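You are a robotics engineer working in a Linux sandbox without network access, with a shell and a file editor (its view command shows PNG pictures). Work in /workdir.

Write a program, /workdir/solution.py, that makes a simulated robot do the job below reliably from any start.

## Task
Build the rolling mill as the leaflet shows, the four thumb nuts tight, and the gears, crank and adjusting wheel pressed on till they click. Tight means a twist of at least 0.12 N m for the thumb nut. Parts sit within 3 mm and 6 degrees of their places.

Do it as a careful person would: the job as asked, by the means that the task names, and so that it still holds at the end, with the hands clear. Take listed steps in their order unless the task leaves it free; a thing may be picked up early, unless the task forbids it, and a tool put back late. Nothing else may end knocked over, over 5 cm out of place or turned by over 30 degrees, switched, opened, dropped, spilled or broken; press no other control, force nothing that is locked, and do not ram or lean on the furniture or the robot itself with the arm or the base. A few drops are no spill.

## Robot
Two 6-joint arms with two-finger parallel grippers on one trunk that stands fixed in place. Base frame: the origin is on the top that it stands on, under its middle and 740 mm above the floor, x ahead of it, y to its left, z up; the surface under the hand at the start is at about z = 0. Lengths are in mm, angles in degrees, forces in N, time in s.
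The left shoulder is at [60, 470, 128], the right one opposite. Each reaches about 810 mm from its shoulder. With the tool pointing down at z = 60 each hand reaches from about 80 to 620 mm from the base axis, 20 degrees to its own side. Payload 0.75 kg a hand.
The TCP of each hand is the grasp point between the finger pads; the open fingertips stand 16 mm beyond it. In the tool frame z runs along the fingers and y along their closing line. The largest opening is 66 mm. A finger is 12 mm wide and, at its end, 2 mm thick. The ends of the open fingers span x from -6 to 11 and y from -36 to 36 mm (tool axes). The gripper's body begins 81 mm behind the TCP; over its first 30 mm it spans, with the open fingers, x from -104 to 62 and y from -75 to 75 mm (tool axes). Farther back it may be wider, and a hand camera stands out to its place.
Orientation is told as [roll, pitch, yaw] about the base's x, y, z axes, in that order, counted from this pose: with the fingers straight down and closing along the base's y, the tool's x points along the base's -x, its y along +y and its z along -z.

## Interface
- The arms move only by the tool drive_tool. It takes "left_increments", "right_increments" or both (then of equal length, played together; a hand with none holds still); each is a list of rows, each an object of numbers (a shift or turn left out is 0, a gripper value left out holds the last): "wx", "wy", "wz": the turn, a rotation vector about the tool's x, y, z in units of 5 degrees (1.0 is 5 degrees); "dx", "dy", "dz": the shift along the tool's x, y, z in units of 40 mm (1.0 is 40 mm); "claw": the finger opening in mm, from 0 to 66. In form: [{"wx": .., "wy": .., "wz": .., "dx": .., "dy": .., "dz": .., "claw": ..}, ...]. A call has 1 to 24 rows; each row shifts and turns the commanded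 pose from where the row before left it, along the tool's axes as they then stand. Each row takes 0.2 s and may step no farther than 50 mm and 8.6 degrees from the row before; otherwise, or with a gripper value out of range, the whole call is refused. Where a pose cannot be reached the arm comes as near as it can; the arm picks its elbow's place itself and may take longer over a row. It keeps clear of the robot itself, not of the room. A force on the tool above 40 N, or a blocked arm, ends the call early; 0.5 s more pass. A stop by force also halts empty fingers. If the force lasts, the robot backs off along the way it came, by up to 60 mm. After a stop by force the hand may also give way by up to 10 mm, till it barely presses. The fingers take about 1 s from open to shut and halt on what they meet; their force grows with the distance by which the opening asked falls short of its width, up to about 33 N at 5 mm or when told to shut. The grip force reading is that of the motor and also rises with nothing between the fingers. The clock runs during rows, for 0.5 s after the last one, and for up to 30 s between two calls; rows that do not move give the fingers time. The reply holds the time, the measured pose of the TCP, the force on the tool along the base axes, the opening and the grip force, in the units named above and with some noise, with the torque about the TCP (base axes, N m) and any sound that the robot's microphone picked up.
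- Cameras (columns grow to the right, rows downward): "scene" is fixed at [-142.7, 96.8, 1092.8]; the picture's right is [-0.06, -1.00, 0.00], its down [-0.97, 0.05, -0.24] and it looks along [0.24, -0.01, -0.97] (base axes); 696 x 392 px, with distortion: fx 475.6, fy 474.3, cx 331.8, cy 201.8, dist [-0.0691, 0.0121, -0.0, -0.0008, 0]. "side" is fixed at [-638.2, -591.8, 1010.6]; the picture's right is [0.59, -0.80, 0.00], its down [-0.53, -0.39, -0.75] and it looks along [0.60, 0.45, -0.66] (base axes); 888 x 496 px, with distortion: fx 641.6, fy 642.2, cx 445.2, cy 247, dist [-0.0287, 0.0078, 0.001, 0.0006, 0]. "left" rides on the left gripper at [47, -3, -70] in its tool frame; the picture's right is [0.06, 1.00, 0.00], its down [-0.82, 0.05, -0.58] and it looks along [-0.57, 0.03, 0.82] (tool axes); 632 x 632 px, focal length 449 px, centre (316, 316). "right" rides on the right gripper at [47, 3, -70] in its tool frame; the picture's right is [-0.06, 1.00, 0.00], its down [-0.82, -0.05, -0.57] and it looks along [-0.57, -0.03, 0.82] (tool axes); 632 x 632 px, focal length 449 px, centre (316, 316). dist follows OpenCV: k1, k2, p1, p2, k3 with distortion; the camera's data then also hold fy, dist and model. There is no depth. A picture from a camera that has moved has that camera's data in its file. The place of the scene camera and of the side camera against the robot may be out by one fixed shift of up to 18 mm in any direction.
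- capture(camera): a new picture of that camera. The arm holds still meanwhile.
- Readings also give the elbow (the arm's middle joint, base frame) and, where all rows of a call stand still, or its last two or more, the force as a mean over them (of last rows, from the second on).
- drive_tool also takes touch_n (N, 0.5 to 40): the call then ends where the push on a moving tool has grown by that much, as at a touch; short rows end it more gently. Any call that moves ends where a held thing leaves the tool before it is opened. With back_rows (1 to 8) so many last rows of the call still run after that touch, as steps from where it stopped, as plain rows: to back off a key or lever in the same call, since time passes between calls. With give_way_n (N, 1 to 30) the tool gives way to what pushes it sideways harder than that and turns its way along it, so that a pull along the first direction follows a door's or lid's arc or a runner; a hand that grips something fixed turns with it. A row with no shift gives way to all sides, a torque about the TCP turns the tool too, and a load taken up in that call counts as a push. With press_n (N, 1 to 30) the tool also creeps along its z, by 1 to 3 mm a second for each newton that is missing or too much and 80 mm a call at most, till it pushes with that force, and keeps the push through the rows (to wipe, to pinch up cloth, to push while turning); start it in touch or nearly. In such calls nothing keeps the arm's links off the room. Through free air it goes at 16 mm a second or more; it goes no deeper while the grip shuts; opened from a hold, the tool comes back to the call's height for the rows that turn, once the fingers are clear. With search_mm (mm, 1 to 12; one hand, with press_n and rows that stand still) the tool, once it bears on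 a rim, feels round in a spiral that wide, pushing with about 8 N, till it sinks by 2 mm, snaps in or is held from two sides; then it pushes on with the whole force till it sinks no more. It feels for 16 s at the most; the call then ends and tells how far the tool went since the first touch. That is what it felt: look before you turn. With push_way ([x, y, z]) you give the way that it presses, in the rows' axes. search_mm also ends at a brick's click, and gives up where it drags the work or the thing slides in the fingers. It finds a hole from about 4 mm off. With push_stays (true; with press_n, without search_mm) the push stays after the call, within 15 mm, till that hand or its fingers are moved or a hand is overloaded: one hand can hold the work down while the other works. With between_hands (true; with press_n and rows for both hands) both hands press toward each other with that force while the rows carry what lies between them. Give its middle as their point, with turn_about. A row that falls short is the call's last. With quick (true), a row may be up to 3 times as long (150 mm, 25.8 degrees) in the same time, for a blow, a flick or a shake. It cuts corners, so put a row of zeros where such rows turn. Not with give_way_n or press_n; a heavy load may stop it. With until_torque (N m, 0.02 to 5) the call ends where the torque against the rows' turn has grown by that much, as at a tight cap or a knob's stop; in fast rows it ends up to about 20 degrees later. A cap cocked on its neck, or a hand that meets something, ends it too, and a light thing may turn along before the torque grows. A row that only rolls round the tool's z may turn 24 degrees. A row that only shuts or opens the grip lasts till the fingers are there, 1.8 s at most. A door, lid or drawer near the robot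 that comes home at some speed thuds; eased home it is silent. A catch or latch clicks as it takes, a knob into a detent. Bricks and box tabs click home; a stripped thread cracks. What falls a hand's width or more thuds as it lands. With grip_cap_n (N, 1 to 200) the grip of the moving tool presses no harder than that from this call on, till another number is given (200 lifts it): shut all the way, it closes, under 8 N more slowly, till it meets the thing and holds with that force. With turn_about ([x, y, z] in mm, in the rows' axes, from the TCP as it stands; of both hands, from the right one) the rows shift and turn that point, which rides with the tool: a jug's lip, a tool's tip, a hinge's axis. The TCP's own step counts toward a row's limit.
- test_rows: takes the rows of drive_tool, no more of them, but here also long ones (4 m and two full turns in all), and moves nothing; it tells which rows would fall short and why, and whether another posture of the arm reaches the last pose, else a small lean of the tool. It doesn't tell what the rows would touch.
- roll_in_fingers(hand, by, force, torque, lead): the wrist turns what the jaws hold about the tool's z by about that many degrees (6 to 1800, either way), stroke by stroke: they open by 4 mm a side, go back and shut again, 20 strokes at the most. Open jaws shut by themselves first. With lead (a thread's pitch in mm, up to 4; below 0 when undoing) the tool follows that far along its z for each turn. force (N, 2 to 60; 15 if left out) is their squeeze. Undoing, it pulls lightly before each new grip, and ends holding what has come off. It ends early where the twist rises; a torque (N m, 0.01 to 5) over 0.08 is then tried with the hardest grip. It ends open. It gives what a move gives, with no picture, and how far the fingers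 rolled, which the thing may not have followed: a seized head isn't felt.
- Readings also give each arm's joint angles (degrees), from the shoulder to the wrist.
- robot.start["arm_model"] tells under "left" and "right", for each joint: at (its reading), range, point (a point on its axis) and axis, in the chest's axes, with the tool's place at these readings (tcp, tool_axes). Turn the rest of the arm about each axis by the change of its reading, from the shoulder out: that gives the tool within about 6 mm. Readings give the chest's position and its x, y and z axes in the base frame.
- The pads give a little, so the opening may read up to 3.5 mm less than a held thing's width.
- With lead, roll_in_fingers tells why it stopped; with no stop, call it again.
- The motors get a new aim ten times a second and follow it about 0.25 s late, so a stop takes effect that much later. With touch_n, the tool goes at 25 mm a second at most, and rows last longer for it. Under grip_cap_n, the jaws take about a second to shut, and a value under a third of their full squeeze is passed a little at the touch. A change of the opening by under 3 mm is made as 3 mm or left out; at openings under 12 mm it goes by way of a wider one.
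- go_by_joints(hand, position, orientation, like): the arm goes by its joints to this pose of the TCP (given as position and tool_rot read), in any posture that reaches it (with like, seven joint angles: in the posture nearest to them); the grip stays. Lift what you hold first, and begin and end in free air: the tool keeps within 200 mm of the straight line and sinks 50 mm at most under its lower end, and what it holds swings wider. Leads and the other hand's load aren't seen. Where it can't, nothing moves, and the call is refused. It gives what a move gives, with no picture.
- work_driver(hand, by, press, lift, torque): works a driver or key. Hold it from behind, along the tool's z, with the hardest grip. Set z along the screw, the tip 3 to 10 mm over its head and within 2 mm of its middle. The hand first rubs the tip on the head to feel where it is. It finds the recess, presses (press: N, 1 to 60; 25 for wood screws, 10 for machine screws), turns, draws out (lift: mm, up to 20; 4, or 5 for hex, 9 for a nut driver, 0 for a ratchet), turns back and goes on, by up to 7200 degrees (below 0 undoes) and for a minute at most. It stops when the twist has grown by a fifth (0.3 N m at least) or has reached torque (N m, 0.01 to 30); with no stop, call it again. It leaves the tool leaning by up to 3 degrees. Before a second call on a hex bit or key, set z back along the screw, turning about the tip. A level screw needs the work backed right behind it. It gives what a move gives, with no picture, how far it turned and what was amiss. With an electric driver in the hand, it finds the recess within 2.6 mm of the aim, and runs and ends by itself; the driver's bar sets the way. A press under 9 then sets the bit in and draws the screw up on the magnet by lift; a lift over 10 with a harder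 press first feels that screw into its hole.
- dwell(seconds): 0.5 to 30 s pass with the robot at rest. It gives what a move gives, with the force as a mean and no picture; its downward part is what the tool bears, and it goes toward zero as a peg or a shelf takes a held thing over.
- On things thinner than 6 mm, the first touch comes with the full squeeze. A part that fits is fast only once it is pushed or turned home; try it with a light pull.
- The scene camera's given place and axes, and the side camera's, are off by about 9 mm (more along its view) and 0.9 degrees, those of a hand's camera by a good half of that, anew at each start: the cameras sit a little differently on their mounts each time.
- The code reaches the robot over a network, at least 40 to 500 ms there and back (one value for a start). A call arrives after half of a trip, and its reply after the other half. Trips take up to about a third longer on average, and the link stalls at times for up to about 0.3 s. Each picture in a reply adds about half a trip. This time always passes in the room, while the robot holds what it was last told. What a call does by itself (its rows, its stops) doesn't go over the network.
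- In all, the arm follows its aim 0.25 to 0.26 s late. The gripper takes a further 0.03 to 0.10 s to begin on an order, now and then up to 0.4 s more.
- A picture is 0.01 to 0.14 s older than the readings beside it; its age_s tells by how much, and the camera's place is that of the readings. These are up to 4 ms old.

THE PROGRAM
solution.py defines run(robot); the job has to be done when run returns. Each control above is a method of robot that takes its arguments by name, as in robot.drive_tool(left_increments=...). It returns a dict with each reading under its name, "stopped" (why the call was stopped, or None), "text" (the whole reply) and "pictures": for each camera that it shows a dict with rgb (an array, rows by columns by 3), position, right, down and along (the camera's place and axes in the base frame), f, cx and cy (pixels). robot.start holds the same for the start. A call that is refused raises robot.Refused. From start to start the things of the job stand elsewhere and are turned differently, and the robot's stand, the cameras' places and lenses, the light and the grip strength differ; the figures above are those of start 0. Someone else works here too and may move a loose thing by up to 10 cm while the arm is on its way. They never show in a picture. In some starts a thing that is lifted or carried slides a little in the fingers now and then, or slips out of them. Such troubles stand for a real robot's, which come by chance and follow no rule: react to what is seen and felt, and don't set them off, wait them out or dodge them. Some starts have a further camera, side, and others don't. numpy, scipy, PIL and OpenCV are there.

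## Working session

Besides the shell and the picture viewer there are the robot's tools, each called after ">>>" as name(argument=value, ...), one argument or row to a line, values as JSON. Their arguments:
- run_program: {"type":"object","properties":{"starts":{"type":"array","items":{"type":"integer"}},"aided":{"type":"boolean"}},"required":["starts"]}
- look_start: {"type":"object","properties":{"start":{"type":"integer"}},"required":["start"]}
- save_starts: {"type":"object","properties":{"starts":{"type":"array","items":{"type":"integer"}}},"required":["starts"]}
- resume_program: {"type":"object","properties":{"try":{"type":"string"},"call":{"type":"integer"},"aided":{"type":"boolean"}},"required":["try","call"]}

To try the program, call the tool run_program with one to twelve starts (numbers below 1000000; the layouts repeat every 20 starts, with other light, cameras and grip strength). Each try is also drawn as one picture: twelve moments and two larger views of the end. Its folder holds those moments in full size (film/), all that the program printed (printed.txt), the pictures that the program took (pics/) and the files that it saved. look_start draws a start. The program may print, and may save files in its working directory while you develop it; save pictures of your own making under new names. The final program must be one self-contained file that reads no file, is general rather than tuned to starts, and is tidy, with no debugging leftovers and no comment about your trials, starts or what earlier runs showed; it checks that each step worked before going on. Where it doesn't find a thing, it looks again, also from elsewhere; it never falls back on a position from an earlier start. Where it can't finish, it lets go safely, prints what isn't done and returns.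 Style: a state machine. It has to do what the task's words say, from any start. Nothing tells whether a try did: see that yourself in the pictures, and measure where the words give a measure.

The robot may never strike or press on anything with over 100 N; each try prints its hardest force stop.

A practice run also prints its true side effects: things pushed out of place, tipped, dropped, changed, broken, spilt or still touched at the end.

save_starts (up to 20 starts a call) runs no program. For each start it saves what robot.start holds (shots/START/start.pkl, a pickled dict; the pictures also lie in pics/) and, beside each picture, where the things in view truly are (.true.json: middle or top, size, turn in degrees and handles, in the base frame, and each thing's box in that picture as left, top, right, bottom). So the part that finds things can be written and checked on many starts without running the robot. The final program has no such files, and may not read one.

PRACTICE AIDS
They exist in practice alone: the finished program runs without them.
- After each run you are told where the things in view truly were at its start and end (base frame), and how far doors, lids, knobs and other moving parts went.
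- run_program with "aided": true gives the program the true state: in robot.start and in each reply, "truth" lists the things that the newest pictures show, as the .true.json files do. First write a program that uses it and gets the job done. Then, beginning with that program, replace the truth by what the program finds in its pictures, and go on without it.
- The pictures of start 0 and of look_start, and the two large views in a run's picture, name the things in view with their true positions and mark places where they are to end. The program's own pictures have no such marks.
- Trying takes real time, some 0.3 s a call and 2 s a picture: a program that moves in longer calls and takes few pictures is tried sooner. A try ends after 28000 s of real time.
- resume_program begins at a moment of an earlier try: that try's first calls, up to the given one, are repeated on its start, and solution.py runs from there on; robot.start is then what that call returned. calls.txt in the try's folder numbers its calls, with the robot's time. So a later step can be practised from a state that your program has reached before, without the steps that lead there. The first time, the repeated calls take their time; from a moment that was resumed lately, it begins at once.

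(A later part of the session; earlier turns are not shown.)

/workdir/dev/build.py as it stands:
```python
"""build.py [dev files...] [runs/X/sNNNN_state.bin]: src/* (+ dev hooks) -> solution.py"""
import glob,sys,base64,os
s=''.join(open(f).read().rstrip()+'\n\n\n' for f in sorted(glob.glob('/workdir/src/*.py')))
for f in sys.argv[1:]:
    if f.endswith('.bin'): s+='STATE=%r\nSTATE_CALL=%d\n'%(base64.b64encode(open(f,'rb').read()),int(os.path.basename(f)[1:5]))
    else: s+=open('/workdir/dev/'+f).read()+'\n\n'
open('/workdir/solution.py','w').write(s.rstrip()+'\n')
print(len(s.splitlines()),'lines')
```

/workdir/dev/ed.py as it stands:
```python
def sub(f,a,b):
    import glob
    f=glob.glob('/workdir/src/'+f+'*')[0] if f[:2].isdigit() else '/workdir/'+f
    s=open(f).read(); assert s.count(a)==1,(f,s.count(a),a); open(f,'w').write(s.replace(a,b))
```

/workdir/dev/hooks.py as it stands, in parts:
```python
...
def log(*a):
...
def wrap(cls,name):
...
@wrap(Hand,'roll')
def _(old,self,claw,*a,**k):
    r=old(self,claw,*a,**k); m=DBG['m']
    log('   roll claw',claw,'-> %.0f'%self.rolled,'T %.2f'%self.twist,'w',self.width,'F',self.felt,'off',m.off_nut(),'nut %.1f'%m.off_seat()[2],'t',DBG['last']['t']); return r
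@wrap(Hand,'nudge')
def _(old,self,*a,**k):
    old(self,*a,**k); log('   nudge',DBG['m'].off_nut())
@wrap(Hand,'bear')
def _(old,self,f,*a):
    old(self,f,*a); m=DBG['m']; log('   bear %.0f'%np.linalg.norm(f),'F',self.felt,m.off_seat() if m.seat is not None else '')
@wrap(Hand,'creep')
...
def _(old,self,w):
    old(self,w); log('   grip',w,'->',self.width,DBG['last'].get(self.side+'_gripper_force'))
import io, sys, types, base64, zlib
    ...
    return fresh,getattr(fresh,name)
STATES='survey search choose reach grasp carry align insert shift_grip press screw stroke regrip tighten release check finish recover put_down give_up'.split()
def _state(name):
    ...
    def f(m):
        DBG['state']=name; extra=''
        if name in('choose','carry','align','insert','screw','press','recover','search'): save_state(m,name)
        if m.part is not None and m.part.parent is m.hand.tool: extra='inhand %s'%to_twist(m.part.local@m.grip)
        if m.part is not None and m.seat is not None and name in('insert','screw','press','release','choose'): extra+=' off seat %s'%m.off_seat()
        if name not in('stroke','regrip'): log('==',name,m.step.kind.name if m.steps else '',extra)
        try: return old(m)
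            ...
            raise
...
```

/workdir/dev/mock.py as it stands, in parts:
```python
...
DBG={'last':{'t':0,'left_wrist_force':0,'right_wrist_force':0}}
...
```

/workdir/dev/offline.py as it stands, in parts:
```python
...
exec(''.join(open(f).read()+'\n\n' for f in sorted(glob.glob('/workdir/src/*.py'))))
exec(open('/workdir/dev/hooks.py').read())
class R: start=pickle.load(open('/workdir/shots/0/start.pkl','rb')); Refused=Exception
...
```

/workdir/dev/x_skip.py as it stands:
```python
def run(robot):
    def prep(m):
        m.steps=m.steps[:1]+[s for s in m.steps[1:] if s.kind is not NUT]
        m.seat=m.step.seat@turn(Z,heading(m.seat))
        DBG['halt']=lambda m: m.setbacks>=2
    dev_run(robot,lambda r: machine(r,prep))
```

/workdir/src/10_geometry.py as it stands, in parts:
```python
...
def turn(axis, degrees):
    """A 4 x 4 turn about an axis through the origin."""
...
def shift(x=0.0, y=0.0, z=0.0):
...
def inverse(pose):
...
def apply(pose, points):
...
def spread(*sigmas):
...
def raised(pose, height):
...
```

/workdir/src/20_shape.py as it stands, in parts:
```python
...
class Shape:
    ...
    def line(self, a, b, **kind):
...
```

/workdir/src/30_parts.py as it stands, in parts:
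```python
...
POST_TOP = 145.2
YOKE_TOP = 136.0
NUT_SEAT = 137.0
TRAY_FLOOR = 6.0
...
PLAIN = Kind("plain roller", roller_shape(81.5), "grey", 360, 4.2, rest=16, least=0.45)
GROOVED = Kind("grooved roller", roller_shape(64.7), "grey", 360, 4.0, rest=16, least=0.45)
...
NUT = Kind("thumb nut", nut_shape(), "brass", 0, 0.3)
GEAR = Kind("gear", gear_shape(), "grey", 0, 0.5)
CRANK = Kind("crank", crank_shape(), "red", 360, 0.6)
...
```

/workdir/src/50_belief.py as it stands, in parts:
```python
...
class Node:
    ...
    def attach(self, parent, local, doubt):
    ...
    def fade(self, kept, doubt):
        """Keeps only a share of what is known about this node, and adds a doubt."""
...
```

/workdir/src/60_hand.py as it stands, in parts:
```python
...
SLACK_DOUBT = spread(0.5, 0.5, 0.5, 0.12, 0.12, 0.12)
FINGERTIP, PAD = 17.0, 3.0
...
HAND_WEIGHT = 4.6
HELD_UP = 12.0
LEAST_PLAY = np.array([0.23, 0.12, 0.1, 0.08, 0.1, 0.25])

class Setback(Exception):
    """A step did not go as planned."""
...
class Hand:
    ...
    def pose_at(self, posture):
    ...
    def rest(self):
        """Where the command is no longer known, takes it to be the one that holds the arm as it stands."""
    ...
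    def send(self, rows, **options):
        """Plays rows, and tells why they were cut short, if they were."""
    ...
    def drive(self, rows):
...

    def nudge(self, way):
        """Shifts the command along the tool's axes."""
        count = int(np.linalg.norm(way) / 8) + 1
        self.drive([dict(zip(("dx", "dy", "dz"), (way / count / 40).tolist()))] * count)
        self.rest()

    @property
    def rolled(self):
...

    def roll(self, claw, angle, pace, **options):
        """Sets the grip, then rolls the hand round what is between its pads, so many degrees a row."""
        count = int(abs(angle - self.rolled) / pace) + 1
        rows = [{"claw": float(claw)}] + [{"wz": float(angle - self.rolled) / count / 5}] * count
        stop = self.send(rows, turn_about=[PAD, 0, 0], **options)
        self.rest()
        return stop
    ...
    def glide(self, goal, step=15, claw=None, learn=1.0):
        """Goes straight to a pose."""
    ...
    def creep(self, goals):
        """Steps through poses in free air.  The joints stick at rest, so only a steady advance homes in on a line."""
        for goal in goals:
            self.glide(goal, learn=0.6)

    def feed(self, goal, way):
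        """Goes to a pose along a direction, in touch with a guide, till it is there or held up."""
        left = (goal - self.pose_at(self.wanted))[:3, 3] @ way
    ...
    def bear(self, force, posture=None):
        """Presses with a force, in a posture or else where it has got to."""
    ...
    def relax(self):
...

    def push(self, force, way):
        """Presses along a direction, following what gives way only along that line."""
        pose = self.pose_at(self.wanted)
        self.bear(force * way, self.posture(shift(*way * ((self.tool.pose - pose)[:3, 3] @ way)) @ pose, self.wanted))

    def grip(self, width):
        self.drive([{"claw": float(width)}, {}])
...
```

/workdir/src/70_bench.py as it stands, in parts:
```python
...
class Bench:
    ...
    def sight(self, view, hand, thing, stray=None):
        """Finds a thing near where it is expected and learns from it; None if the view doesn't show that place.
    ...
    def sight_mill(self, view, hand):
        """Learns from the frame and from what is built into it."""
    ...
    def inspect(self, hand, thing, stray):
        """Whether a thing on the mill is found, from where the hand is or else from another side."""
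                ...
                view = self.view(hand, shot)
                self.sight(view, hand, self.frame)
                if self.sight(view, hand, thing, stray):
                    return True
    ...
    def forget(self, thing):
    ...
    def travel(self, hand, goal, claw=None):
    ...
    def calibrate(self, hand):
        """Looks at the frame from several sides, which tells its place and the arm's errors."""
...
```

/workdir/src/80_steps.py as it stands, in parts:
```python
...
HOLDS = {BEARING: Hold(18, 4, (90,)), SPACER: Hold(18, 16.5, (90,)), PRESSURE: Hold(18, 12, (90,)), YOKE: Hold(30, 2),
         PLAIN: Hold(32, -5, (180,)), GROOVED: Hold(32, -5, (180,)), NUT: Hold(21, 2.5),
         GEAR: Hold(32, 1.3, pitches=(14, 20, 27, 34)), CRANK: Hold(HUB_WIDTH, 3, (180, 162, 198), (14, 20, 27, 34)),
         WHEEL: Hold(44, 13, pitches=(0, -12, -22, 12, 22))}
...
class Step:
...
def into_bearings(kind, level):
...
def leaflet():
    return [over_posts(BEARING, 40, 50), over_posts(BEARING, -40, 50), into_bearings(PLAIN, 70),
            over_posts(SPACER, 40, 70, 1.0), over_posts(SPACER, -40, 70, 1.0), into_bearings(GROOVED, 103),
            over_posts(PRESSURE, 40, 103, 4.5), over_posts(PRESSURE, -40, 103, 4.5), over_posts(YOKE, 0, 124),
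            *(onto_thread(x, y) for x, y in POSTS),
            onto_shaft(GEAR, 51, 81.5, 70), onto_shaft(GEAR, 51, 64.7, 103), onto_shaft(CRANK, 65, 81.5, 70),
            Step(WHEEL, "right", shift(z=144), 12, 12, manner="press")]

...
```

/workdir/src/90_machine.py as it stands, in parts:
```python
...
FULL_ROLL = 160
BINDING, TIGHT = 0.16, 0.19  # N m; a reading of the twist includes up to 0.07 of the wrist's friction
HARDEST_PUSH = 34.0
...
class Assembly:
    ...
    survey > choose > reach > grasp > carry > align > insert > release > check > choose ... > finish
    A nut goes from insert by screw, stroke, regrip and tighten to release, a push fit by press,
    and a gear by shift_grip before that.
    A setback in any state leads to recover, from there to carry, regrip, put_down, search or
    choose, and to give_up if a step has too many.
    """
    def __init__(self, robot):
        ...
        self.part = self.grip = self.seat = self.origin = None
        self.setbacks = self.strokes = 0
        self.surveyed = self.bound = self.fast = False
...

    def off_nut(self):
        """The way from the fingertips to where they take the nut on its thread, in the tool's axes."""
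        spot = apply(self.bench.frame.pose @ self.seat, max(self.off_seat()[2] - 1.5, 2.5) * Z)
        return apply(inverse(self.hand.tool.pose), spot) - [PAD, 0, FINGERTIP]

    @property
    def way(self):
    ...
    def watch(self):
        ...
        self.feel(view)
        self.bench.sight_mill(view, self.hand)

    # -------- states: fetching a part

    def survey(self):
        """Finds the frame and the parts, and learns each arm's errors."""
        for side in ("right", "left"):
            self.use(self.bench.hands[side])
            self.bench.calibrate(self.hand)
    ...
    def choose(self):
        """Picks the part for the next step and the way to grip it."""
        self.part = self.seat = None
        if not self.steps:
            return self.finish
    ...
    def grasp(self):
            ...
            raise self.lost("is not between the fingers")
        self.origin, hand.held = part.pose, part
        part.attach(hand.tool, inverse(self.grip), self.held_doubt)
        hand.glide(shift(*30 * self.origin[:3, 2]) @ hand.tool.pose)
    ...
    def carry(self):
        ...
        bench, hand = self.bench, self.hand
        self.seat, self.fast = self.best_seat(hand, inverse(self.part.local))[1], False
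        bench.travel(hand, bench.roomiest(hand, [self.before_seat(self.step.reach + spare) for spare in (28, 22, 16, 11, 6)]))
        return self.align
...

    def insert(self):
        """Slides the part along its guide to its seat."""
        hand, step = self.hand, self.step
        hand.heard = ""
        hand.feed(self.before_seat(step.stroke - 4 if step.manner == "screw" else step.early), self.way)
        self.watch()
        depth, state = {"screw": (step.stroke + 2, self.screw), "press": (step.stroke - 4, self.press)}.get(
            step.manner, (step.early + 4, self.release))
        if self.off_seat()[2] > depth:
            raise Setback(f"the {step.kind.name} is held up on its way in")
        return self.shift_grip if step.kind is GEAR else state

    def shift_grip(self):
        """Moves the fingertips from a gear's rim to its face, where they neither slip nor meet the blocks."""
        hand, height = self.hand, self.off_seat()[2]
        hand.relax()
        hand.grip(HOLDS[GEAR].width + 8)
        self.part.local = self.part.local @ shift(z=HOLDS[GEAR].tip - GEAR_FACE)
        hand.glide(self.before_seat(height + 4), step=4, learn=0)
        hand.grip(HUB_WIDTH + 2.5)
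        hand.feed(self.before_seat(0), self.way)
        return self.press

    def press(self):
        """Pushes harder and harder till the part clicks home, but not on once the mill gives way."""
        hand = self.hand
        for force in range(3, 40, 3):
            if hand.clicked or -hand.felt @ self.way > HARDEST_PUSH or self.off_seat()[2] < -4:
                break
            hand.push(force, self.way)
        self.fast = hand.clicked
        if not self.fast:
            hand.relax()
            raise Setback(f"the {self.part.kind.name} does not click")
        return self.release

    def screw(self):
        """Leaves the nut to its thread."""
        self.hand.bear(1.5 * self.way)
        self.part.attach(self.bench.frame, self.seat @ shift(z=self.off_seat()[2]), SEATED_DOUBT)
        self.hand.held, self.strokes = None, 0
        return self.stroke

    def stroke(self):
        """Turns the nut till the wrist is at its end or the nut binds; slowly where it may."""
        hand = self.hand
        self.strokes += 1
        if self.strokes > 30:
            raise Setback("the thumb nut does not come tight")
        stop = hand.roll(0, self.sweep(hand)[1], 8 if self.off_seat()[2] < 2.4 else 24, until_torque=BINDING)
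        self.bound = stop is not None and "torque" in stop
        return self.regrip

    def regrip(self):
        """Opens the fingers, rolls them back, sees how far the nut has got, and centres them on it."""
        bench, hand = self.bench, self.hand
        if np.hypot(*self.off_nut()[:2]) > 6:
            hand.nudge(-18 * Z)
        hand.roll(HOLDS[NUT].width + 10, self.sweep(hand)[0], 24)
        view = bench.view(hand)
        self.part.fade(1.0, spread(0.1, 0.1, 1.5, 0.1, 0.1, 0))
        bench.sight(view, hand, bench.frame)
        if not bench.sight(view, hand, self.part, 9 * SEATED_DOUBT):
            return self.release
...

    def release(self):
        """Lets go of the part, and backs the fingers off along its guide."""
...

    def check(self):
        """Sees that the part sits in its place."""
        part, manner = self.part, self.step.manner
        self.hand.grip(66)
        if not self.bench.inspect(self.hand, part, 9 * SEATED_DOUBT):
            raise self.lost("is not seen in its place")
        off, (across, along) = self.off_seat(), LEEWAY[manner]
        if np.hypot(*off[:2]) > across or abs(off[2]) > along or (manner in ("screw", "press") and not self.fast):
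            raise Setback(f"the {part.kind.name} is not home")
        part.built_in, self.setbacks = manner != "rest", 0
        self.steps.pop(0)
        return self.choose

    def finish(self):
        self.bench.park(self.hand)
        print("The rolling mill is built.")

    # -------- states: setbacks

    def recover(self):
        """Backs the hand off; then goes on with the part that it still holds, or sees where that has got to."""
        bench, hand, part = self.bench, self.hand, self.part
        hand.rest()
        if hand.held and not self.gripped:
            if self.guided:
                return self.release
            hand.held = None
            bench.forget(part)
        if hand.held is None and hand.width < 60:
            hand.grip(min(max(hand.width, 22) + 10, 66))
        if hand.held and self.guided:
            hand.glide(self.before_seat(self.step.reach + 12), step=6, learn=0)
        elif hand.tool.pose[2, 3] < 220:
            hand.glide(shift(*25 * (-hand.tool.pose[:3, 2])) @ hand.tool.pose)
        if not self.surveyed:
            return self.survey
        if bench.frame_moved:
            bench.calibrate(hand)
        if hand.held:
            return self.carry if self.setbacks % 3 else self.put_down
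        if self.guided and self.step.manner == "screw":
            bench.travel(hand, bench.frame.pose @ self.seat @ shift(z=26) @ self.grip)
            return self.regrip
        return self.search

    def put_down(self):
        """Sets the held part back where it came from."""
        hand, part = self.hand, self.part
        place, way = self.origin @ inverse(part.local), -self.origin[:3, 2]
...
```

```bash
cd /workdir; cp -r src /tmp/src_028; python3 - <<'E'
exec(open('dev/ed.py').read())
# ---- hand
sub('60','HELD_UP = 12.0\n','HELD_UP, BLOCKED = 12.0, 18.0\n')
sub('60','''    def nudge(self, way):
        """Shifts the command along the tool's axes."""
        count = int(np.linalg.norm(way) / 8) + 1
        self.drive([dict(zip(("dx", "dy", "dz"), (way / count / 40).tolist()))] * count)
        self.rest()

''','')
sub('60','''    def roll(self, claw, angle, pace, **options):
        """Sets the grip, then rolls the hand round what is between its pads, so many degrees a row."""
        count = int(abs(angle - self.rolled) / pace) + 1
        rows = [{"claw": float(claw)}] + [{"wz": float(angle - self.rolled) / count / 5}] * count
        stop = self.send(rows, turn_about=[PAD, 0, 0], **options)
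''','''    def roll(self, angle, pace, **options):
        """Rolls the hand round what is between its pads, so many degrees a row."""
        count = int(abs(angle) / pace) + 1
        stop = self.send([{"wz": float(angle) / count / 5}] * count, turn_about=[PAD, 0, 0], **options)
''')
sub('60','''            self.glide(goal, learn=0.6)
''','''            self.glide(goal, learn=0.6)
            if -self.felt @ goal[:3, 2] > BLOCKED:
                raise Setback(f"something is in the {self.side} hand's way")
''')
sub('60','''    def push(self, force, way):
        """Presses along a direction, following what gives way only along that line."""
        pose = self.pose_at(self.wanted)
        self.bear(force * way, self.posture(shift(*way * ((self.tool.pose - pose)[:3, 3] @ way)) @ pose, self.wanted))

''','')
# ---- steps
sub('30','YOKE_TOP = 136.0\n','LOWER_AXIS, UPPER_AXIS = 69.5, 102.55\nYOKE_TOP = 136.0\n')
sub('80','''into_bearings(PLAIN, 70),''','''into_bearings(PLAIN, LOWER_AXIS),''')
sub('80','''into_bearings(GROOVED, 103),''','''into_bearings(GROOVED, UPPER_AXIS),''')
sub('80','''            onto_shaft(GEAR, 51, 81.5, 70), onto_shaft(GEAR, 51, 64.7, 103), onto_shaft(CRANK, 65, 81.5, 70),
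            Step(''','''            onto_shaft(GEAR, 51, 81.5, LOWER_AXIS), onto_shaft(GEAR, 51, 64.7, UPPER_AXIS),
            onto_shaft(CRANK, 65, 81.5, LOWER_AXIS), Step(''')
# ---- bench
sub('70','''                self.sight(view, hand, self.frame)
                if self.sight(view, hand, thing, stray):''','''                self.sight_mill(view, hand)
                if self.sight(view, hand, thing, stray):''')
# ---- machine
sub('90','BINDING, TIGHT = 0.16, 0.19  # N m; a reading of the twist includes up to 0.07 of the wrist\'s friction',
    'BINDING, TIGHT = 0.16, 0.24  # N m; a reading of the twist includes up to 0.1 of the wrist\'s friction')
sub('90','''    A nut goes from insert by screw, stroke, regrip and tighten to release, a push fit by press,
    and a gear by shift_grip before that.
    A setback in any state leads to recover, from there to carry, regrip, put_down, search or
    choose, and to give_up if a step has too many.''','''    A nut goes from insert by screw, rounds of stroke, lift and regrip, and tighten to release.
    A push fit goes by press, a gear by shift_grip before that, and one that sticks by wriggle.
    A setback in any state leads to recover, from there back into the step, to put_down or to
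    search, and to give_up if a step has too many.''')
sub('90','self.setbacks = self.strokes = 0','self.setbacks = self.rounds = 0')
sub('90','''    def off_nut(self):
        """The way from the fingertips to where they take the nut on its thread, in the tool's axes."""
        spot = apply(self.bench.frame.pose @ self.seat, max(self.off_seat()[2] - 1.5, 2.5) * Z)
        return apply(inverse(self.hand.tool.pose), spot) - [PAD, 0, FINGERTIP]

''','''    def before_nut(self, height):
        """The tool's pose, rolled back for a stroke, so far short of its grip on the nut on its thread."""
        return self.bench.frame.pose @ self.seat @ shift(z=max(self.off_seat()[2] - 3, 1) + height) @ self.grip

''')
sub('90','''        self.bench.sight_mill(view, self.hand)

    # -------- states: fetching''','''        self.bench.sight_mill(view, self.hand)

    def lean(self, force):
        """Pushes with a force in the seat's axes, from the point on its axis that the part has reached."""
        posture = self.hand.posture(self.before_seat(self.off_seat()[2]), self.hand.wanted)
        self.hand.bear((self.bench.frame.pose @ self.seat)[:3, :3] @ force, posture)

    # -------- states: fetching''')
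sub('90','''        self.origin, hand.held = part.pose, part
''','''        self.origin, hand.held, hand.heard = part.pose, part, ""
''')
sub('90','''        self.seat, self.fast = self.best_seat(hand, inverse(self.part.local))[1], False
''','''        self.seat, self.fast, self.rounds = self.best_seat(hand, inverse(self.part.local))[1], False, 0
''')
s=open('src/90_machine.py').read()
a=s.index('    def insert(self):'); b=s.index('    def shift_grip(self):')
s=s[:a]+'''    def insert(self):
        """Slides the part along its guide to its seat."""
        hand, step = self.hand, self.step
        hand.feed(self.before_seat(step.stroke - 4 if step.manner == "screw" else step.early), self.way)
        if step.manner == "press" and hand.clicked:
            return self.press
        self.watch()
        depth, state = {"screw": (step.stroke + 2, self.screw), "press": (5, self.press)}.get(
            step.manner, (step.early + 4, self.release))
        if self.off_seat()[2] < depth:
            return self.shift_grip if step.kind is GEAR else state
        if step.manner == "press" and self.rounds < 3:
            return self.wriggle
        raise Setback(f"the {step.kind.name} is held up on its way in")

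    def wriggle(self):
        """Frees a part that sticks on its shaft: pushes straight, then leans to each side in turn."""
        height, self.rounds = self.off_seat()[2], self.rounds + 1
        for force in ((0, 0, -2), (0, 0, -4), (2, 0, -5), (-2, 0, -5), (0, 2, -5), (0, -2, -5)):
            self.lean(force)
            if self.hand.clicked or self.off_seat()[2] < height - 2.5:
                self.lean((0, 0, 0))
                return self.insert
        self.hand.relax()
        raise Setback(f"the {self.step.kind.name} sticks on its shaft")

'''+s[b:]
a=s.index('    def press(self):'); b=s.index('    def release(self):')
s=s[:a]+'''    def press(self):
        """Pushes harder and harder till the part clicks home, but not on once the mill gives way."""
        hand = self.hand
        for force in range(2, 40, 2):
            if hand.clicked or -hand.felt @ self.way > HARDEST_PUSH or self.off_seat()[2] < -4.5:
                break
            self.lean((0, 0, -force))
        self.fast = hand.clicked
        if not self.fast:
            hand.relax()
            raise Setback(f"the {self.part.kind.name} does not click")
        return self.release

    def screw(self):
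        """Leaves the nut to its thread."""
        self.hand.bear(1.5 * self.way)
        self.part.attach(self.bench.frame, self.seat @ shift(z=self.off_seat()[2]), SEATED_DOUBT)
        self.hand.held = None
        return self.stroke

    def stroke(self):
        """Turns the nut till the wrist is at its end or the nut binds; slowly where it may."""
        hand, self.rounds = self.hand, self.rounds + 1
        if self.rounds > 16:
            self.rounds = 0
            raise Setback("the thumb nut does not come tight")
        pace = 8 if self.off_seat()[2] < 2.4 else 24
        self.bound = "torque" in (hand.roll(self.sweep(hand)[1] - hand.rolled, pace, until_torque=BINDING) or "")
        return self.lift

    def lift(self):
        """Opens the fingers and takes them up off the nut."""
        hand = self.hand
        hand.grip(HOLDS[NUT].width + 12)
        hand.rest()
        hand.glide(raised(hand.tool.pose, 16), learn=0)
        hand.tool.fade(0.7, 0.5 * SLACK_DOUBT)
        return self.regrip

    def regrip(self):
        """Rolls the hand back above the nut, sees how far that has got, and takes it again."""
        bench, hand = self.bench, self.hand
        bench.travel(hand, self.before_nut(22), claw=HOLDS[NUT].width + 12)
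        view = bench.view(hand)
        self.part.fade(1.0, spread(0.1, 0.1, 1.5, 0.1, 0.1, 0))
        bench.sight_mill(view, hand)
        if not bench.sight(view, hand, self.part, 9 * SEATED_DOUBT) or np.hypot(*self.off_seat()[:2]) > 3:
            return self.check
        hand.creep([self.before_nut(height) for height in (15, 8, 3.5, 0)])
        hand.grip(0)
        if not self.gripped:
            raise Setback("the thumb nut is not between the fingers")
        return self.tighten if self.bound else self.stroke

    def tighten(self):
        """Twists a nut that has bound as hard as the pads can, which they do only as they climb a ridge of it."""
        hand, proofs = self.hand, 0
        for _ in range(14):
            hand.roll(4.5, 2)
            proofs += hand.twist > TIGHT
            self.fast = proofs > 1 and self.off_seat()[2] < 3
            if self.fast:
                return self.release
        return self.stroke

'''+s[b:]
a=s.index('    def check(self):'); b=s.index('    def finish(self):')
s=s[:a]+'''    def check(self):
        """Sees that the part sits in its place; a click or a tight twist counts for more than a poor picture."""
        part, manner = self.part, self.step.manner
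        self.hand.grip(66)
        seen = self.bench.inspect(self.hand, part, 9 * SEATED_DOUBT) and self.off_seat()[2] > -6
        off, (across, along) = self.off_seat(), LEEWAY[manner]
        placed = seen and np.hypot(*off[:2]) < across and abs(off[2]) < along
        if self.fast:
            if not placed:
                part.attach(self.bench.frame, self.seat, SEATED_DOUBT)
        elif not seen:
            raise self.lost("is not seen in its place")
        elif not placed or manner in ("screw", "press"):
            raise Setback(f"the {part.kind.name} is not home")
        part.built_in, self.setbacks = manner != "rest", 0
        self.steps.pop(0)
        return self.choose

'''+s[b:]
a=s.index('    def recover(self):'); b=s.index('    def put_down(self):')
s=s[:a]+'''    def recover(self):
        """Backs the hand off; then goes on with the part that it still holds, or sees where that has got to."""
        bench, hand, part = self.bench, self.hand, self.part
        hand.rest()
        if hand.held and self.guided:
            self.fast = self.step.manner == "press" and hand.clicked
            if self.fast or not self.gripped:
                return self.release
        if hand.held and not self.gripped:
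            hand.held = None
            bench.forget(part)
        if hand.held is None and hand.width < 60:
            hand.grip(min(max(hand.width, 22) + 10, 66))
        if hand.held and self.guided:
            hand.glide(self.before_seat(self.step.reach + 12), step=6, learn=0)
        elif hand.tool.pose[2, 3] < 220:
            hand.glide(shift(*25 * (-hand.tool.pose[:3, 2])) @ hand.tool.pose)
        if not self.surveyed:
            return self.survey
        unsure = bench.frame_moved
        if unsure:
            bench.calibrate(hand)
        if hand.held:
            return self.carry if self.setbacks % 3 else self.put_down
        if self.guided and self.step.manner == "screw" and not self.fast:
            return self.regrip
        return self.check if self.guided and (unsure or self.fast) else self.search

'''+s[b:]
open('src/90_machine.py','w').write(s)
sub('90','        self.part = self.seat = None\n        if not self.steps:','        self.part, self.seat, self.fast = None, None, False\n        if not self.steps:')
sub('90','self.seat, self.fast, self.rounds = self.best_seat(hand, inverse(self.part.local))[1], False, 0','self.seat, self.rounds = self.best_seat(hand, inverse(self.part.local))[1], 0')
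# ---- hooks
sub('dev/hooks.py','''def _(old,self,claw,*a,**k):
    r=old(self,claw,*a,**k); m=DBG['m']
    log('   roll claw',claw,'-> %.0f'%self.rolled,'T %.2f'%self.twist,'w',self.width,'F',self.felt,'off',m.off_nut(),'nut %.1f'%m.off_seat()[2],'t',DBG['last']['t']); return r
@wrap(Hand,'nudge')
def _(old,self,*a,**k):
    old(self,*a,**k); log('   nudge',DBG['m'].off_nut())
''','''def _(old,self,*a,**k):
    r=old(self,*a,**k); m=DBG['m']
    log('   roll claw 0 -> %.0f'%self.rolled,'T %.2f'%self.twist,'w',self.width,'F',self.felt,'tips',tips(m),'nut %.1f'%m.off_seat()[2],'t',DBG['last']['t']); return r
def tips(m): return apply(inverse(m.bench.frame.pose@m.seat)@m.hand.tool.pose,np.array([PAD,0,FINGERTIP])).round(1)
''')
sub('dev/hooks.py',"log('   grip',w,'->',self.width,DBG['last'].get(self.side+'_gripper_force'))","m=DBG['m']; log('   grip',w,'->',self.width,DBG['last'].get(self.side+'_gripper_force'),tips(m) if DBG.get('state') in('lift','regrip') else '')")
sub('dev/hooks.py','insert shift_grip press screw stroke regrip','insert wriggle shift_grip press screw stroke lift regrip')
sub('dev/hooks.py',"not in('stroke','regrip')","not in('stroke','lift','regrip')")
sub('dev/hooks.py',"""        if name in('choose','carry','align','insert','screw','press','recover','search')""","""        if name in('choose','carry','align','insert','screw','press','recover','search','reach')""")
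E
grep -n "strokes\|off_nut\|\.push(\|nudge" src/* dev/hooks.py dev/mock.py; python3 dev/mock.py 4 16
```

```text
src/50_belief.py:41:            each.nudge(change[each.slot])
src/50_belief.py:69:    def nudge(self, twist):
src/55_joints.py:71:    def nudge(self, twist):
The rolling mill is built.
4 [131.  22.] -70 calls 532 q3 47 20s ['sweep (-160, 40) from -150', 'sweep (-60, 160) from -43', 'g14', 'q45 -67 -64', 'g14', 'q45 -68 -60', 'c14', 'q45 -67 -64', 'a0']
The rolling mill is built.
16 [180.  -2.] -64 calls 531 q3 30 34s ['g14', 'q45 -86 -71', 'g14', 'q45 -86 -69', 'c14', 'q45 -86 -71', 'a12']
```

```bash
cd /workdir; python3 dev/build.py runs/018_start28/s0494_screw.bin hooks.py x_skip.py
```

```text
1950 lines
```

>>> resume_program(
  try="018_start28",
  call=494,
)

```text
start 28: the program ran to its end; ended at 1297 s after 373 calls; force stops 0; side effects: none; picture: runs/029_start28/film.png
truly, at the start (base frame, mm): mill frame middle [173.0, 8.0, 73.0], turned -94.0 degrees; bottom bearing middle [84.0, 275.0, 16.0], turned -80.0 degrees; bottom bearing middle [168.0, 291.0, 16.0], turned -80.0 degrees; spacer bearing middle [94.0, 224.0, 23.0], turned -80.0 degrees; spacer bearing middle [177.0, 240.0, 23.0], turned -80.0 degrees; pressure block middle [103.0, 173.0, 17.0], turned -80.0 degrees; pressure block middle [187.0, 189.0, 17.0], turned -80.0 degrees; plain roller middle [216.0, -234.0, 22.0], turned 3.0 degrees; grooved roller middle [280.0, -222.0, 22.0], turned 3.0 degrees; yoke middle [257.0, 254.0, 22.0], turned -80.0 degrees; thumb nut middle [29.0, -160.0, 13.0], turned -87.0 degrees; thumb nut middle [31.0, -212.0, 13.0], turned -87.0 degrees; thumb nut middle [34.0, -264.0, 13.0], turned -87.0 degrees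; thumb nut middle [37.0, -316.0, 13.0], turned -87.0 degrees; gear middle [145.0, -158.0, 13.0], turned -87.0 degrees; gear middle [148.0, -224.0, 13.0], turned -87.0 degrees
truly, at the end (base frame, mm): mill frame middle [173.0, 9.0, 73.0], turned -94.0 degrees; bottom bearing middle [175.0, 50.0, 60.0], turned 86.0 degrees; bottom bearing middle [170.0, -31.0, 60.0], turned -93.0 degrees; spacer bearing middle [176.0, 50.0, 87.0], turned 86.0 degrees; spacer bearing middle [171.0, -31.0, 87.0], turned -94.0 degrees; pressure block middle [176.0, 50.0, 114.0], turned -94.0 degrees; pressure block middle [170.0, -31.0, 114.0], turned -94.0 degrees; plain roller middle [172.0, -4.0, 70.0], turned -4.0 degrees; grooved roller middle [173.0, 4.0, 103.0], turned -4.0 degrees; yoke middle [173.0, 9.0, 140.0], turned -94.0 degrees; thumb nut middle [29.0, -160.0, 13.0], turned -87.0 degrees; thumb nut middle [154.0, 50.0, 144.0], turned -164.0 degrees; thumb nut middle [34.0, -264.0, 13.0], turned -87.0 degrees; thumb nut middle [37.0, -316.0, 13.0], turned -87.0 degrees; gear middle [169.0, -48.0, 103.0], turned 176.0 degrees; gear middle [169.0, -47.0, 70.0], turned -3.0 degrees
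Setback in wriggle: the crank sticks on its shaft
The rolling mill is built.
real 2398 s, 867 calls
```

```bash
cd /workdir; grep -v "sight . \(plain\|groov\|yoke\|spacer\|bottom\|pressure\|frame\)" runs/029_start28/log.txt | cut -c1-170 | head -100
```

```text
[ 494  875] == screw thumb nut inhand [-0.64 -0.15  0.36 -0.44 -2.01 -0.  ] off seat [ 0.44 -0.29  7.45  0.26 -1.17  0.15]
[ 495  884]    bear 1 F [-0.1 -0.9  6.9] [ 0.9   0.72  7.41  0.2  -1.19  0.15]
[ 496  896]    roll claw 0 -> 158 T 0.04 w 18.3 F [  4.3 -13.2   3.3] tips [4.  1.5 9.3] nut 7.4 t 718.8
[ 497  900]    grip 33 -> 33.3 0.1 [-4.   0.9  4. ]
[ 501  908]    travel l [150.71  49.96 182.66] off [ 0.72 -0.05 -3.12 -0.13 -0.1   0.18] q [77. 14. 80.  1. 87. 28.]
[ 502  911]    sight l thumb nut True 0.72  739 [ 0.37 -0.25 -0.19  0.76 -0.65 -0.  ] alt 0.72
[ 506  914]    creep l 4 off [-0.9  1.5 -1.  -0.3  0.  -0. ]
[ 507  920]    grip 0 -> 18.3 32.7 [-2.4 -0.3  7.1]
[ 508  933]    roll claw 0 -> 159 T 0.08 w 18.3 F [  4.  -14.4   3.1] tips [3.3 1.4 6.2] nut 7.2 t 738.3
[ 509  938]    grip 33 -> 33.3 0.0 [2.7 1.9 6.3]
[ 513  945]    travel l [150.71  49.96 182.49] off [ 0.15  0.82 -0.19 -0.03  0.2   0.07] q [77. 14. 81.  1. 87. 28.]
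[ 514  947]    sight l thumb nut True 0.74  754 [ 0.02 -0.02 -0.4  -0.07 -0.21 -0.  ] alt 0.75
[ 518  952]    creep l 4 off [-0.4 -0.3  0.2 -0.1  0.1  0.3]
[ 519  957]    grip 0 -> 18.3 32.3 [-2.2 -0.1  5.1]
[ 520  971]    roll claw 0 -> 159 T 0.06 w 18.3 F [  5.2 -10.8   2.2] tips [3.1 1.5 4.2] nut 6.9 t 758.2
[ 521  980]    grip 33 -> 33.3 0.1 [2.7 1.7 4.2]
[ 525  987]    travel l [150.72  49.96 182.1 ] off [ 0.03  0.72 -1.04  0.07  0.21  0.09] q [77. 14. 81.  1. 87. 27.]
[ 526  990]    sight l thumb nut True 0.74  750 [ 0.03  0.03 -0.77  0.02  0.04  0.  ] alt 0.74
[ 530  995]    creep l 4 off [ 0.8 -0.7  0.2 -0.   0.   0.4]
[ 531 1001]    grip 0 -> 18.6 33.1 [-4.1 -0.4  4.3]
[ 532 1014]    roll claw 0 -> 159 T 0.09 w 18.3 F [  4.8 -16.3   2.7] tips [4.7 1.8 3.4] nut 6.1 t 778.5
[ 533 1021]    grip 33 -> 33.3 0.0 [4.4 1.9 3.4]
[ 537 1029]    travel l [150.71  49.96 181.36] off [-0.56  2.5   0.82 -0.33 -0.    0.01] q [77. 14. 81.  1. 86. 28.]
[ 538 1031]    sight l thumb nut True 0.76  764 [-0.02 -0.05 -0.64 -0.12 -0.04 -0.  ] alt 0.76
[ 542 1037]    creep l 4 off [-0.4 -0.   0.3  0.1  0.1  0. ]
[ 543 1043]    grip 0 -> 18.6 32.8 [-3.3 -0.   3.7]
[ 544 1055]    roll claw 0 -> 159 T 0.08 w 18.3 F [  4.6 -14.9   3.2] tips [3.8 1.2 2.9] nut 5.5 t 799.0
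[ 545 1062]    grip 33 -> 33.3 0.0 [3.9 1.4 3. ]
[ 549 1071]    travel l [150.69  49.95 180.72] off [ 0.55 -0.39 -0.15 -0.21  0.17  0.31] q [77. 14. 81.  1. 86. 28.]
[ 550 1073]    sight l thumb nut True 0.77  752 [-0.05 -0.02 -0.43  0.04  0.04  0.  ] alt 0.77
[ 554 1078]    creep l 4 off [-0.   0.1  0.3 -0.   0.  -0.2]
[ 555 1084]    grip 0 -> 18.6 33.3 [-3.1 -0.2  4. ]
[ 556 1101]    roll claw 0 -> 160 T 0.06 w 18.3 F [  4.3 -13.2   3.4] tips [4.  1.5 3.1] nut 5.0 t 819.5
[ 557 1110]    grip 33 -> 33.3 0.0 [4.  1.5 3.2]
[ 561 1118]    travel l [150.7   49.95 180.28] off [ 0.08  0.08 -2.02 -0.14  0.12  0.08] q [77. 14. 81.  1. 87. 28.]
[ 562 1120]    sight l thumb nut True 0.75  744 [-0.03 -0.04 -0.6   0.1   0.02 -0.  ] alt 0.75
[ 566 1125]    creep l 4 off [-0.5  1.7 -1.2 -0.2 -0.2  0. ]
[ 567 1131]    grip 0 -> 18.6 32.6 [-3.2 -0.1  4.5]
[ 568 1144]    roll claw 0 -> 159 T 0.05 w 18.3 F [  3.7 -13.8   3.6] tips [4.1 1.5 3.7] nut 4.4 t 839.2
[ 569 1151]    grip 33 -> 33.3 0.0 [4.  1.5 3.8]
[ 573 1159]    travel l [150.7   49.96 179.67] off [-0.12  1.01  0.04  0.16 -0.05 -0.08] q [77. 14. 82.  1. 86. 28.]
[ 574 1162]    sight l thumb nut True 0.73  756 [-0.    0.   -0.73 -0.02 -0.02 -0.  ] alt 0.73
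[ 578 1166]    creep l 4 off [ 0.2 -1.1  1.  -0.   0.   0. ]
[ 579 1172]    grip 0 -> 18.6 32.8 [-3.4 -0.2  2.4]
[ 580 1185]    roll claw 0 -> 159 T 0.10 w 18.3 F [  5.1 -12.5   3.4] tips [4.1 1.6 1.9] nut 3.7 t 859.9
[ 581 1195]    grip 33 -> 33.3 0.0 [4.  1.6 2. ]
[ 585 1204]    travel l [150.71  49.96 179.24] off [ 0.68  0.88  0.03 -0.14  0.42  0.3 ] q [77. 14. 81.  1. 86. 27.]
[ 586 1207]    sight l thumb nut True 0.72  752 [-0.03  0.   -0.64  0.06 -0.03  0.  ] alt 0.73
[ 590 1213]    creep l 4 off [-0.2 -1.   0.9 -0.1  0.   0.2]
[ 591 1219]    grip 0 -> 18.6 32.7 [-3.4 -0.2  2.1]
[ 592 1237]    roll claw 0 -> 159 T 0.06 w 18.3 F [  3.7 -13.3   4.6] tips [4.  1.5 1.7] nut 3.1 t 881.0
[ 593 1249]    grip 33 -> 33.3 0.1 [3.9 1.6 1.8]
[ 597 1258]    travel l [150.69  49.95 179.24] off [ 0.47  1.7  -0.15 -0.13  0.23  0.13] q [77. 14. 81.  1. 86. 27.]
[ 598 1262]    sight l thumb nut True 0.74  747 [ 0.11  0.09 -1.01  0.06 -0.04  0.  ] alt 0.74
[ 602 1267]    creep l 4 off [ 0.1 -0.7  2.  -0.1  0.1  0.2]
[ 603 1275]    grip 0 -> 18.6 33.1 [-3.5 -0.3  1.1]
[ 604 1316]    roll claw 0 -> 159 T 0.09 w 18.3 F [  5.  -16.    0.7] tips [3.8 2.  0.4] nut 2.2 t 905.1
[ 605 1322]    grip 33 -> 33.3 0.1 [3.5 2.1 0.4]
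[ 609 1329]    travel l [150.7   49.95 179.24] off [ 0.02  1.08 -0.2  -0.03  0.11  0.16] q [77. 14. 81.  1. 86. 27.]
[ 610 1331]    sight l thumb nut True 0.72  743 [ 0.09 -0.01 -0.73  0.03 -0.02 -0.  ] alt 0.73
[ 614 1335]    creep l 4 off [ 0.5  0.2 -0.4 -0.  -0.1  0.3]
[ 615 1340]    grip 0 -> 18.6 33.2 [-3.9 -0.3  2.7]
[ 616 1376]    roll claw 0 -> 160 T 0.10 w 18.3 F [  4.3 -12.1   0.6] tips [4.5 1.6 2.2] nut 1.5 t 929.9
[ 617 1382]    grip 33 -> 33.3 0.1 [4.3 1.8 2.3]
[ 621 1388]    travel l [150.69  49.95 179.24] off [ 0.58 -0.12 -0.41 -0.13  0.43  0.37] q [77. 14. 81.  1. 86. 27.]
[ 622 1390]    sight l thumb nut True 0.71  740 [-0.05 -0.08 -0.48 -0.08 -0.03 -0.  ] alt 0.72
[ 626 1395]    creep l 4 off [-0.   0.5 -1.4 -0.1 -0.1 -0.1]
[ 627 1400]    grip 0 -> 18.6 32.6 [-3.4 -0.2  4.2]
[ 628 1432]    roll claw 0 -> 159 T 0.30 w 18.6 F [  4.4 -10.5   1.7] tips [3.3 1.6 3.5] nut 1.0 t 953.5
[ 629 1435]    grip 33 -> 32.5 0.1 [-3.7  0.   0.7]
[ 633 1443]    travel l [150.68  49.96 179.24] off [ 0.6   0.83 -0.11 -0.13  0.15 -0.14] q [77. 14. 81.  1. 86. 28.]
[ 634 1446]    sight l thumb nut True 0.72  738 [ 0.06 -0.01 -0.73 -0.06 -0.06 -0.  ] alt 0.73
[ 638 1450]    creep l 4 off [ 0.  -0.4  1.1 -0.   0.   0.2]
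[ 639 1454]    grip 0 -> 18.6 33.4 [-2.9 -0.2  2.2]
[ 640 1459]   <drive_tool> stopped in row 3 (left hand): the torque grew by the amount asked; the commanded pose is now the measured one
[ 640 1459]    roll claw 0 -> -21 T -0.07 w 18.6 F [ 0.3 -1.1  3.3] tips [-3.8 -0.1  2. ] nut 0.3 t 972.5
[ 641 1462]    grip 33 -> 32.5 0.0 [-3.2 -0.2  2.1]
[ 644 1465]    travel l [150.67  49.96 179.24] off [-0.7  -0.2  -1.67  0.07 -0.26  0.06] q [77. 14. 81.  1. 86. 28.]
[ 645 1467]    sight l thumb nut True 0.72  733 [ 0.07 -0.02 -0.07 -0.03 -0.03 -0.  ] alt 0.72
[ 649 1471]    creep l 4 off [ 0.7 -1.   1.  -0.3  0.1  0.4]
[ 650 1476]    grip 0 -> 18.3 32.4 [-4.1 -0.3  1.4]
[ 650 1476] == tighten thumb nut 
[ 651 1481]    roll claw 0 -> -23 T 0.21 w 18.3 F [ 0.2 -0.5  3.4] tips [-4.  -0.2  1.4] nut 0.2 t 985.0
[ 652 1487]    roll claw 0 -> -20 T 0.36 w 18.6 F [-0.7  1.   3.3] tips [-4.5 -0.1  1.3] nut 0.2 t 986.2
[ 653 1493]    roll claw 0 -> -15 T 0.34 w 18.6 F [0.2 2.5 3.7] tips [-5.2  0.1  1.4] nut 0.2 t 987.4
[ 653 1493] == release thumb nut  off seat [ 0.53 -0.1   0.24  0.67 -0.93 -0.  ]
[ 654 1502]    grip 31 -> 30.7 0.1 
[ 655 1503] == check thumb nut 
[ 656 1504]    grip 66 -> 65.8 0.1 
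[ 657 1507]    sight l thumb nut True 0.72  728 [-0.19  0.14 -0.    0.12 -0.05  0.  ] alt 0.72
[ 657 1507] == choose gear  off seat [ 0.46 -0.05  0.19  0.76 -0.99 -0.  ]
[ 659 1513]    travel l [310. 400. 230.] off [ 1.95 -2.68  0.01  0.05  0.1  -0.15] q [ 15. -19. 109.   2.  91.  16.]
[ 659 1513] == reach gear 
[ 660 1516]    travel r [ 143.77 -215.11   93.52] off [-3.26  1.13  1.37  0.21  0.26  0.15] q [ 72.   4. 116.  -1.  78.  10.]
[ 661 1518]    sight r gear True 0.60  981 [ 1.52 -2.06 -0.77  0.01  0.03  0.  ] alt 0.60
[ 663 1520]    creep r 1 off [-0.  -0.3  1.2  0.1  0.1 -0.1]
[ 664 1522]    sight r gear True 0.55 1402 [ 0.34  0.1  -0.17 -0.05  0.01 -0.  ] alt 0.55
[ 668 1526]    creep r 4 off [ 0.5 -0.2 -0.6 -0.   0.2  0.1]
[ 668 1526] == grasp gear 
[ 669 1528]    grip 0 -> 31.3 32.8 
```

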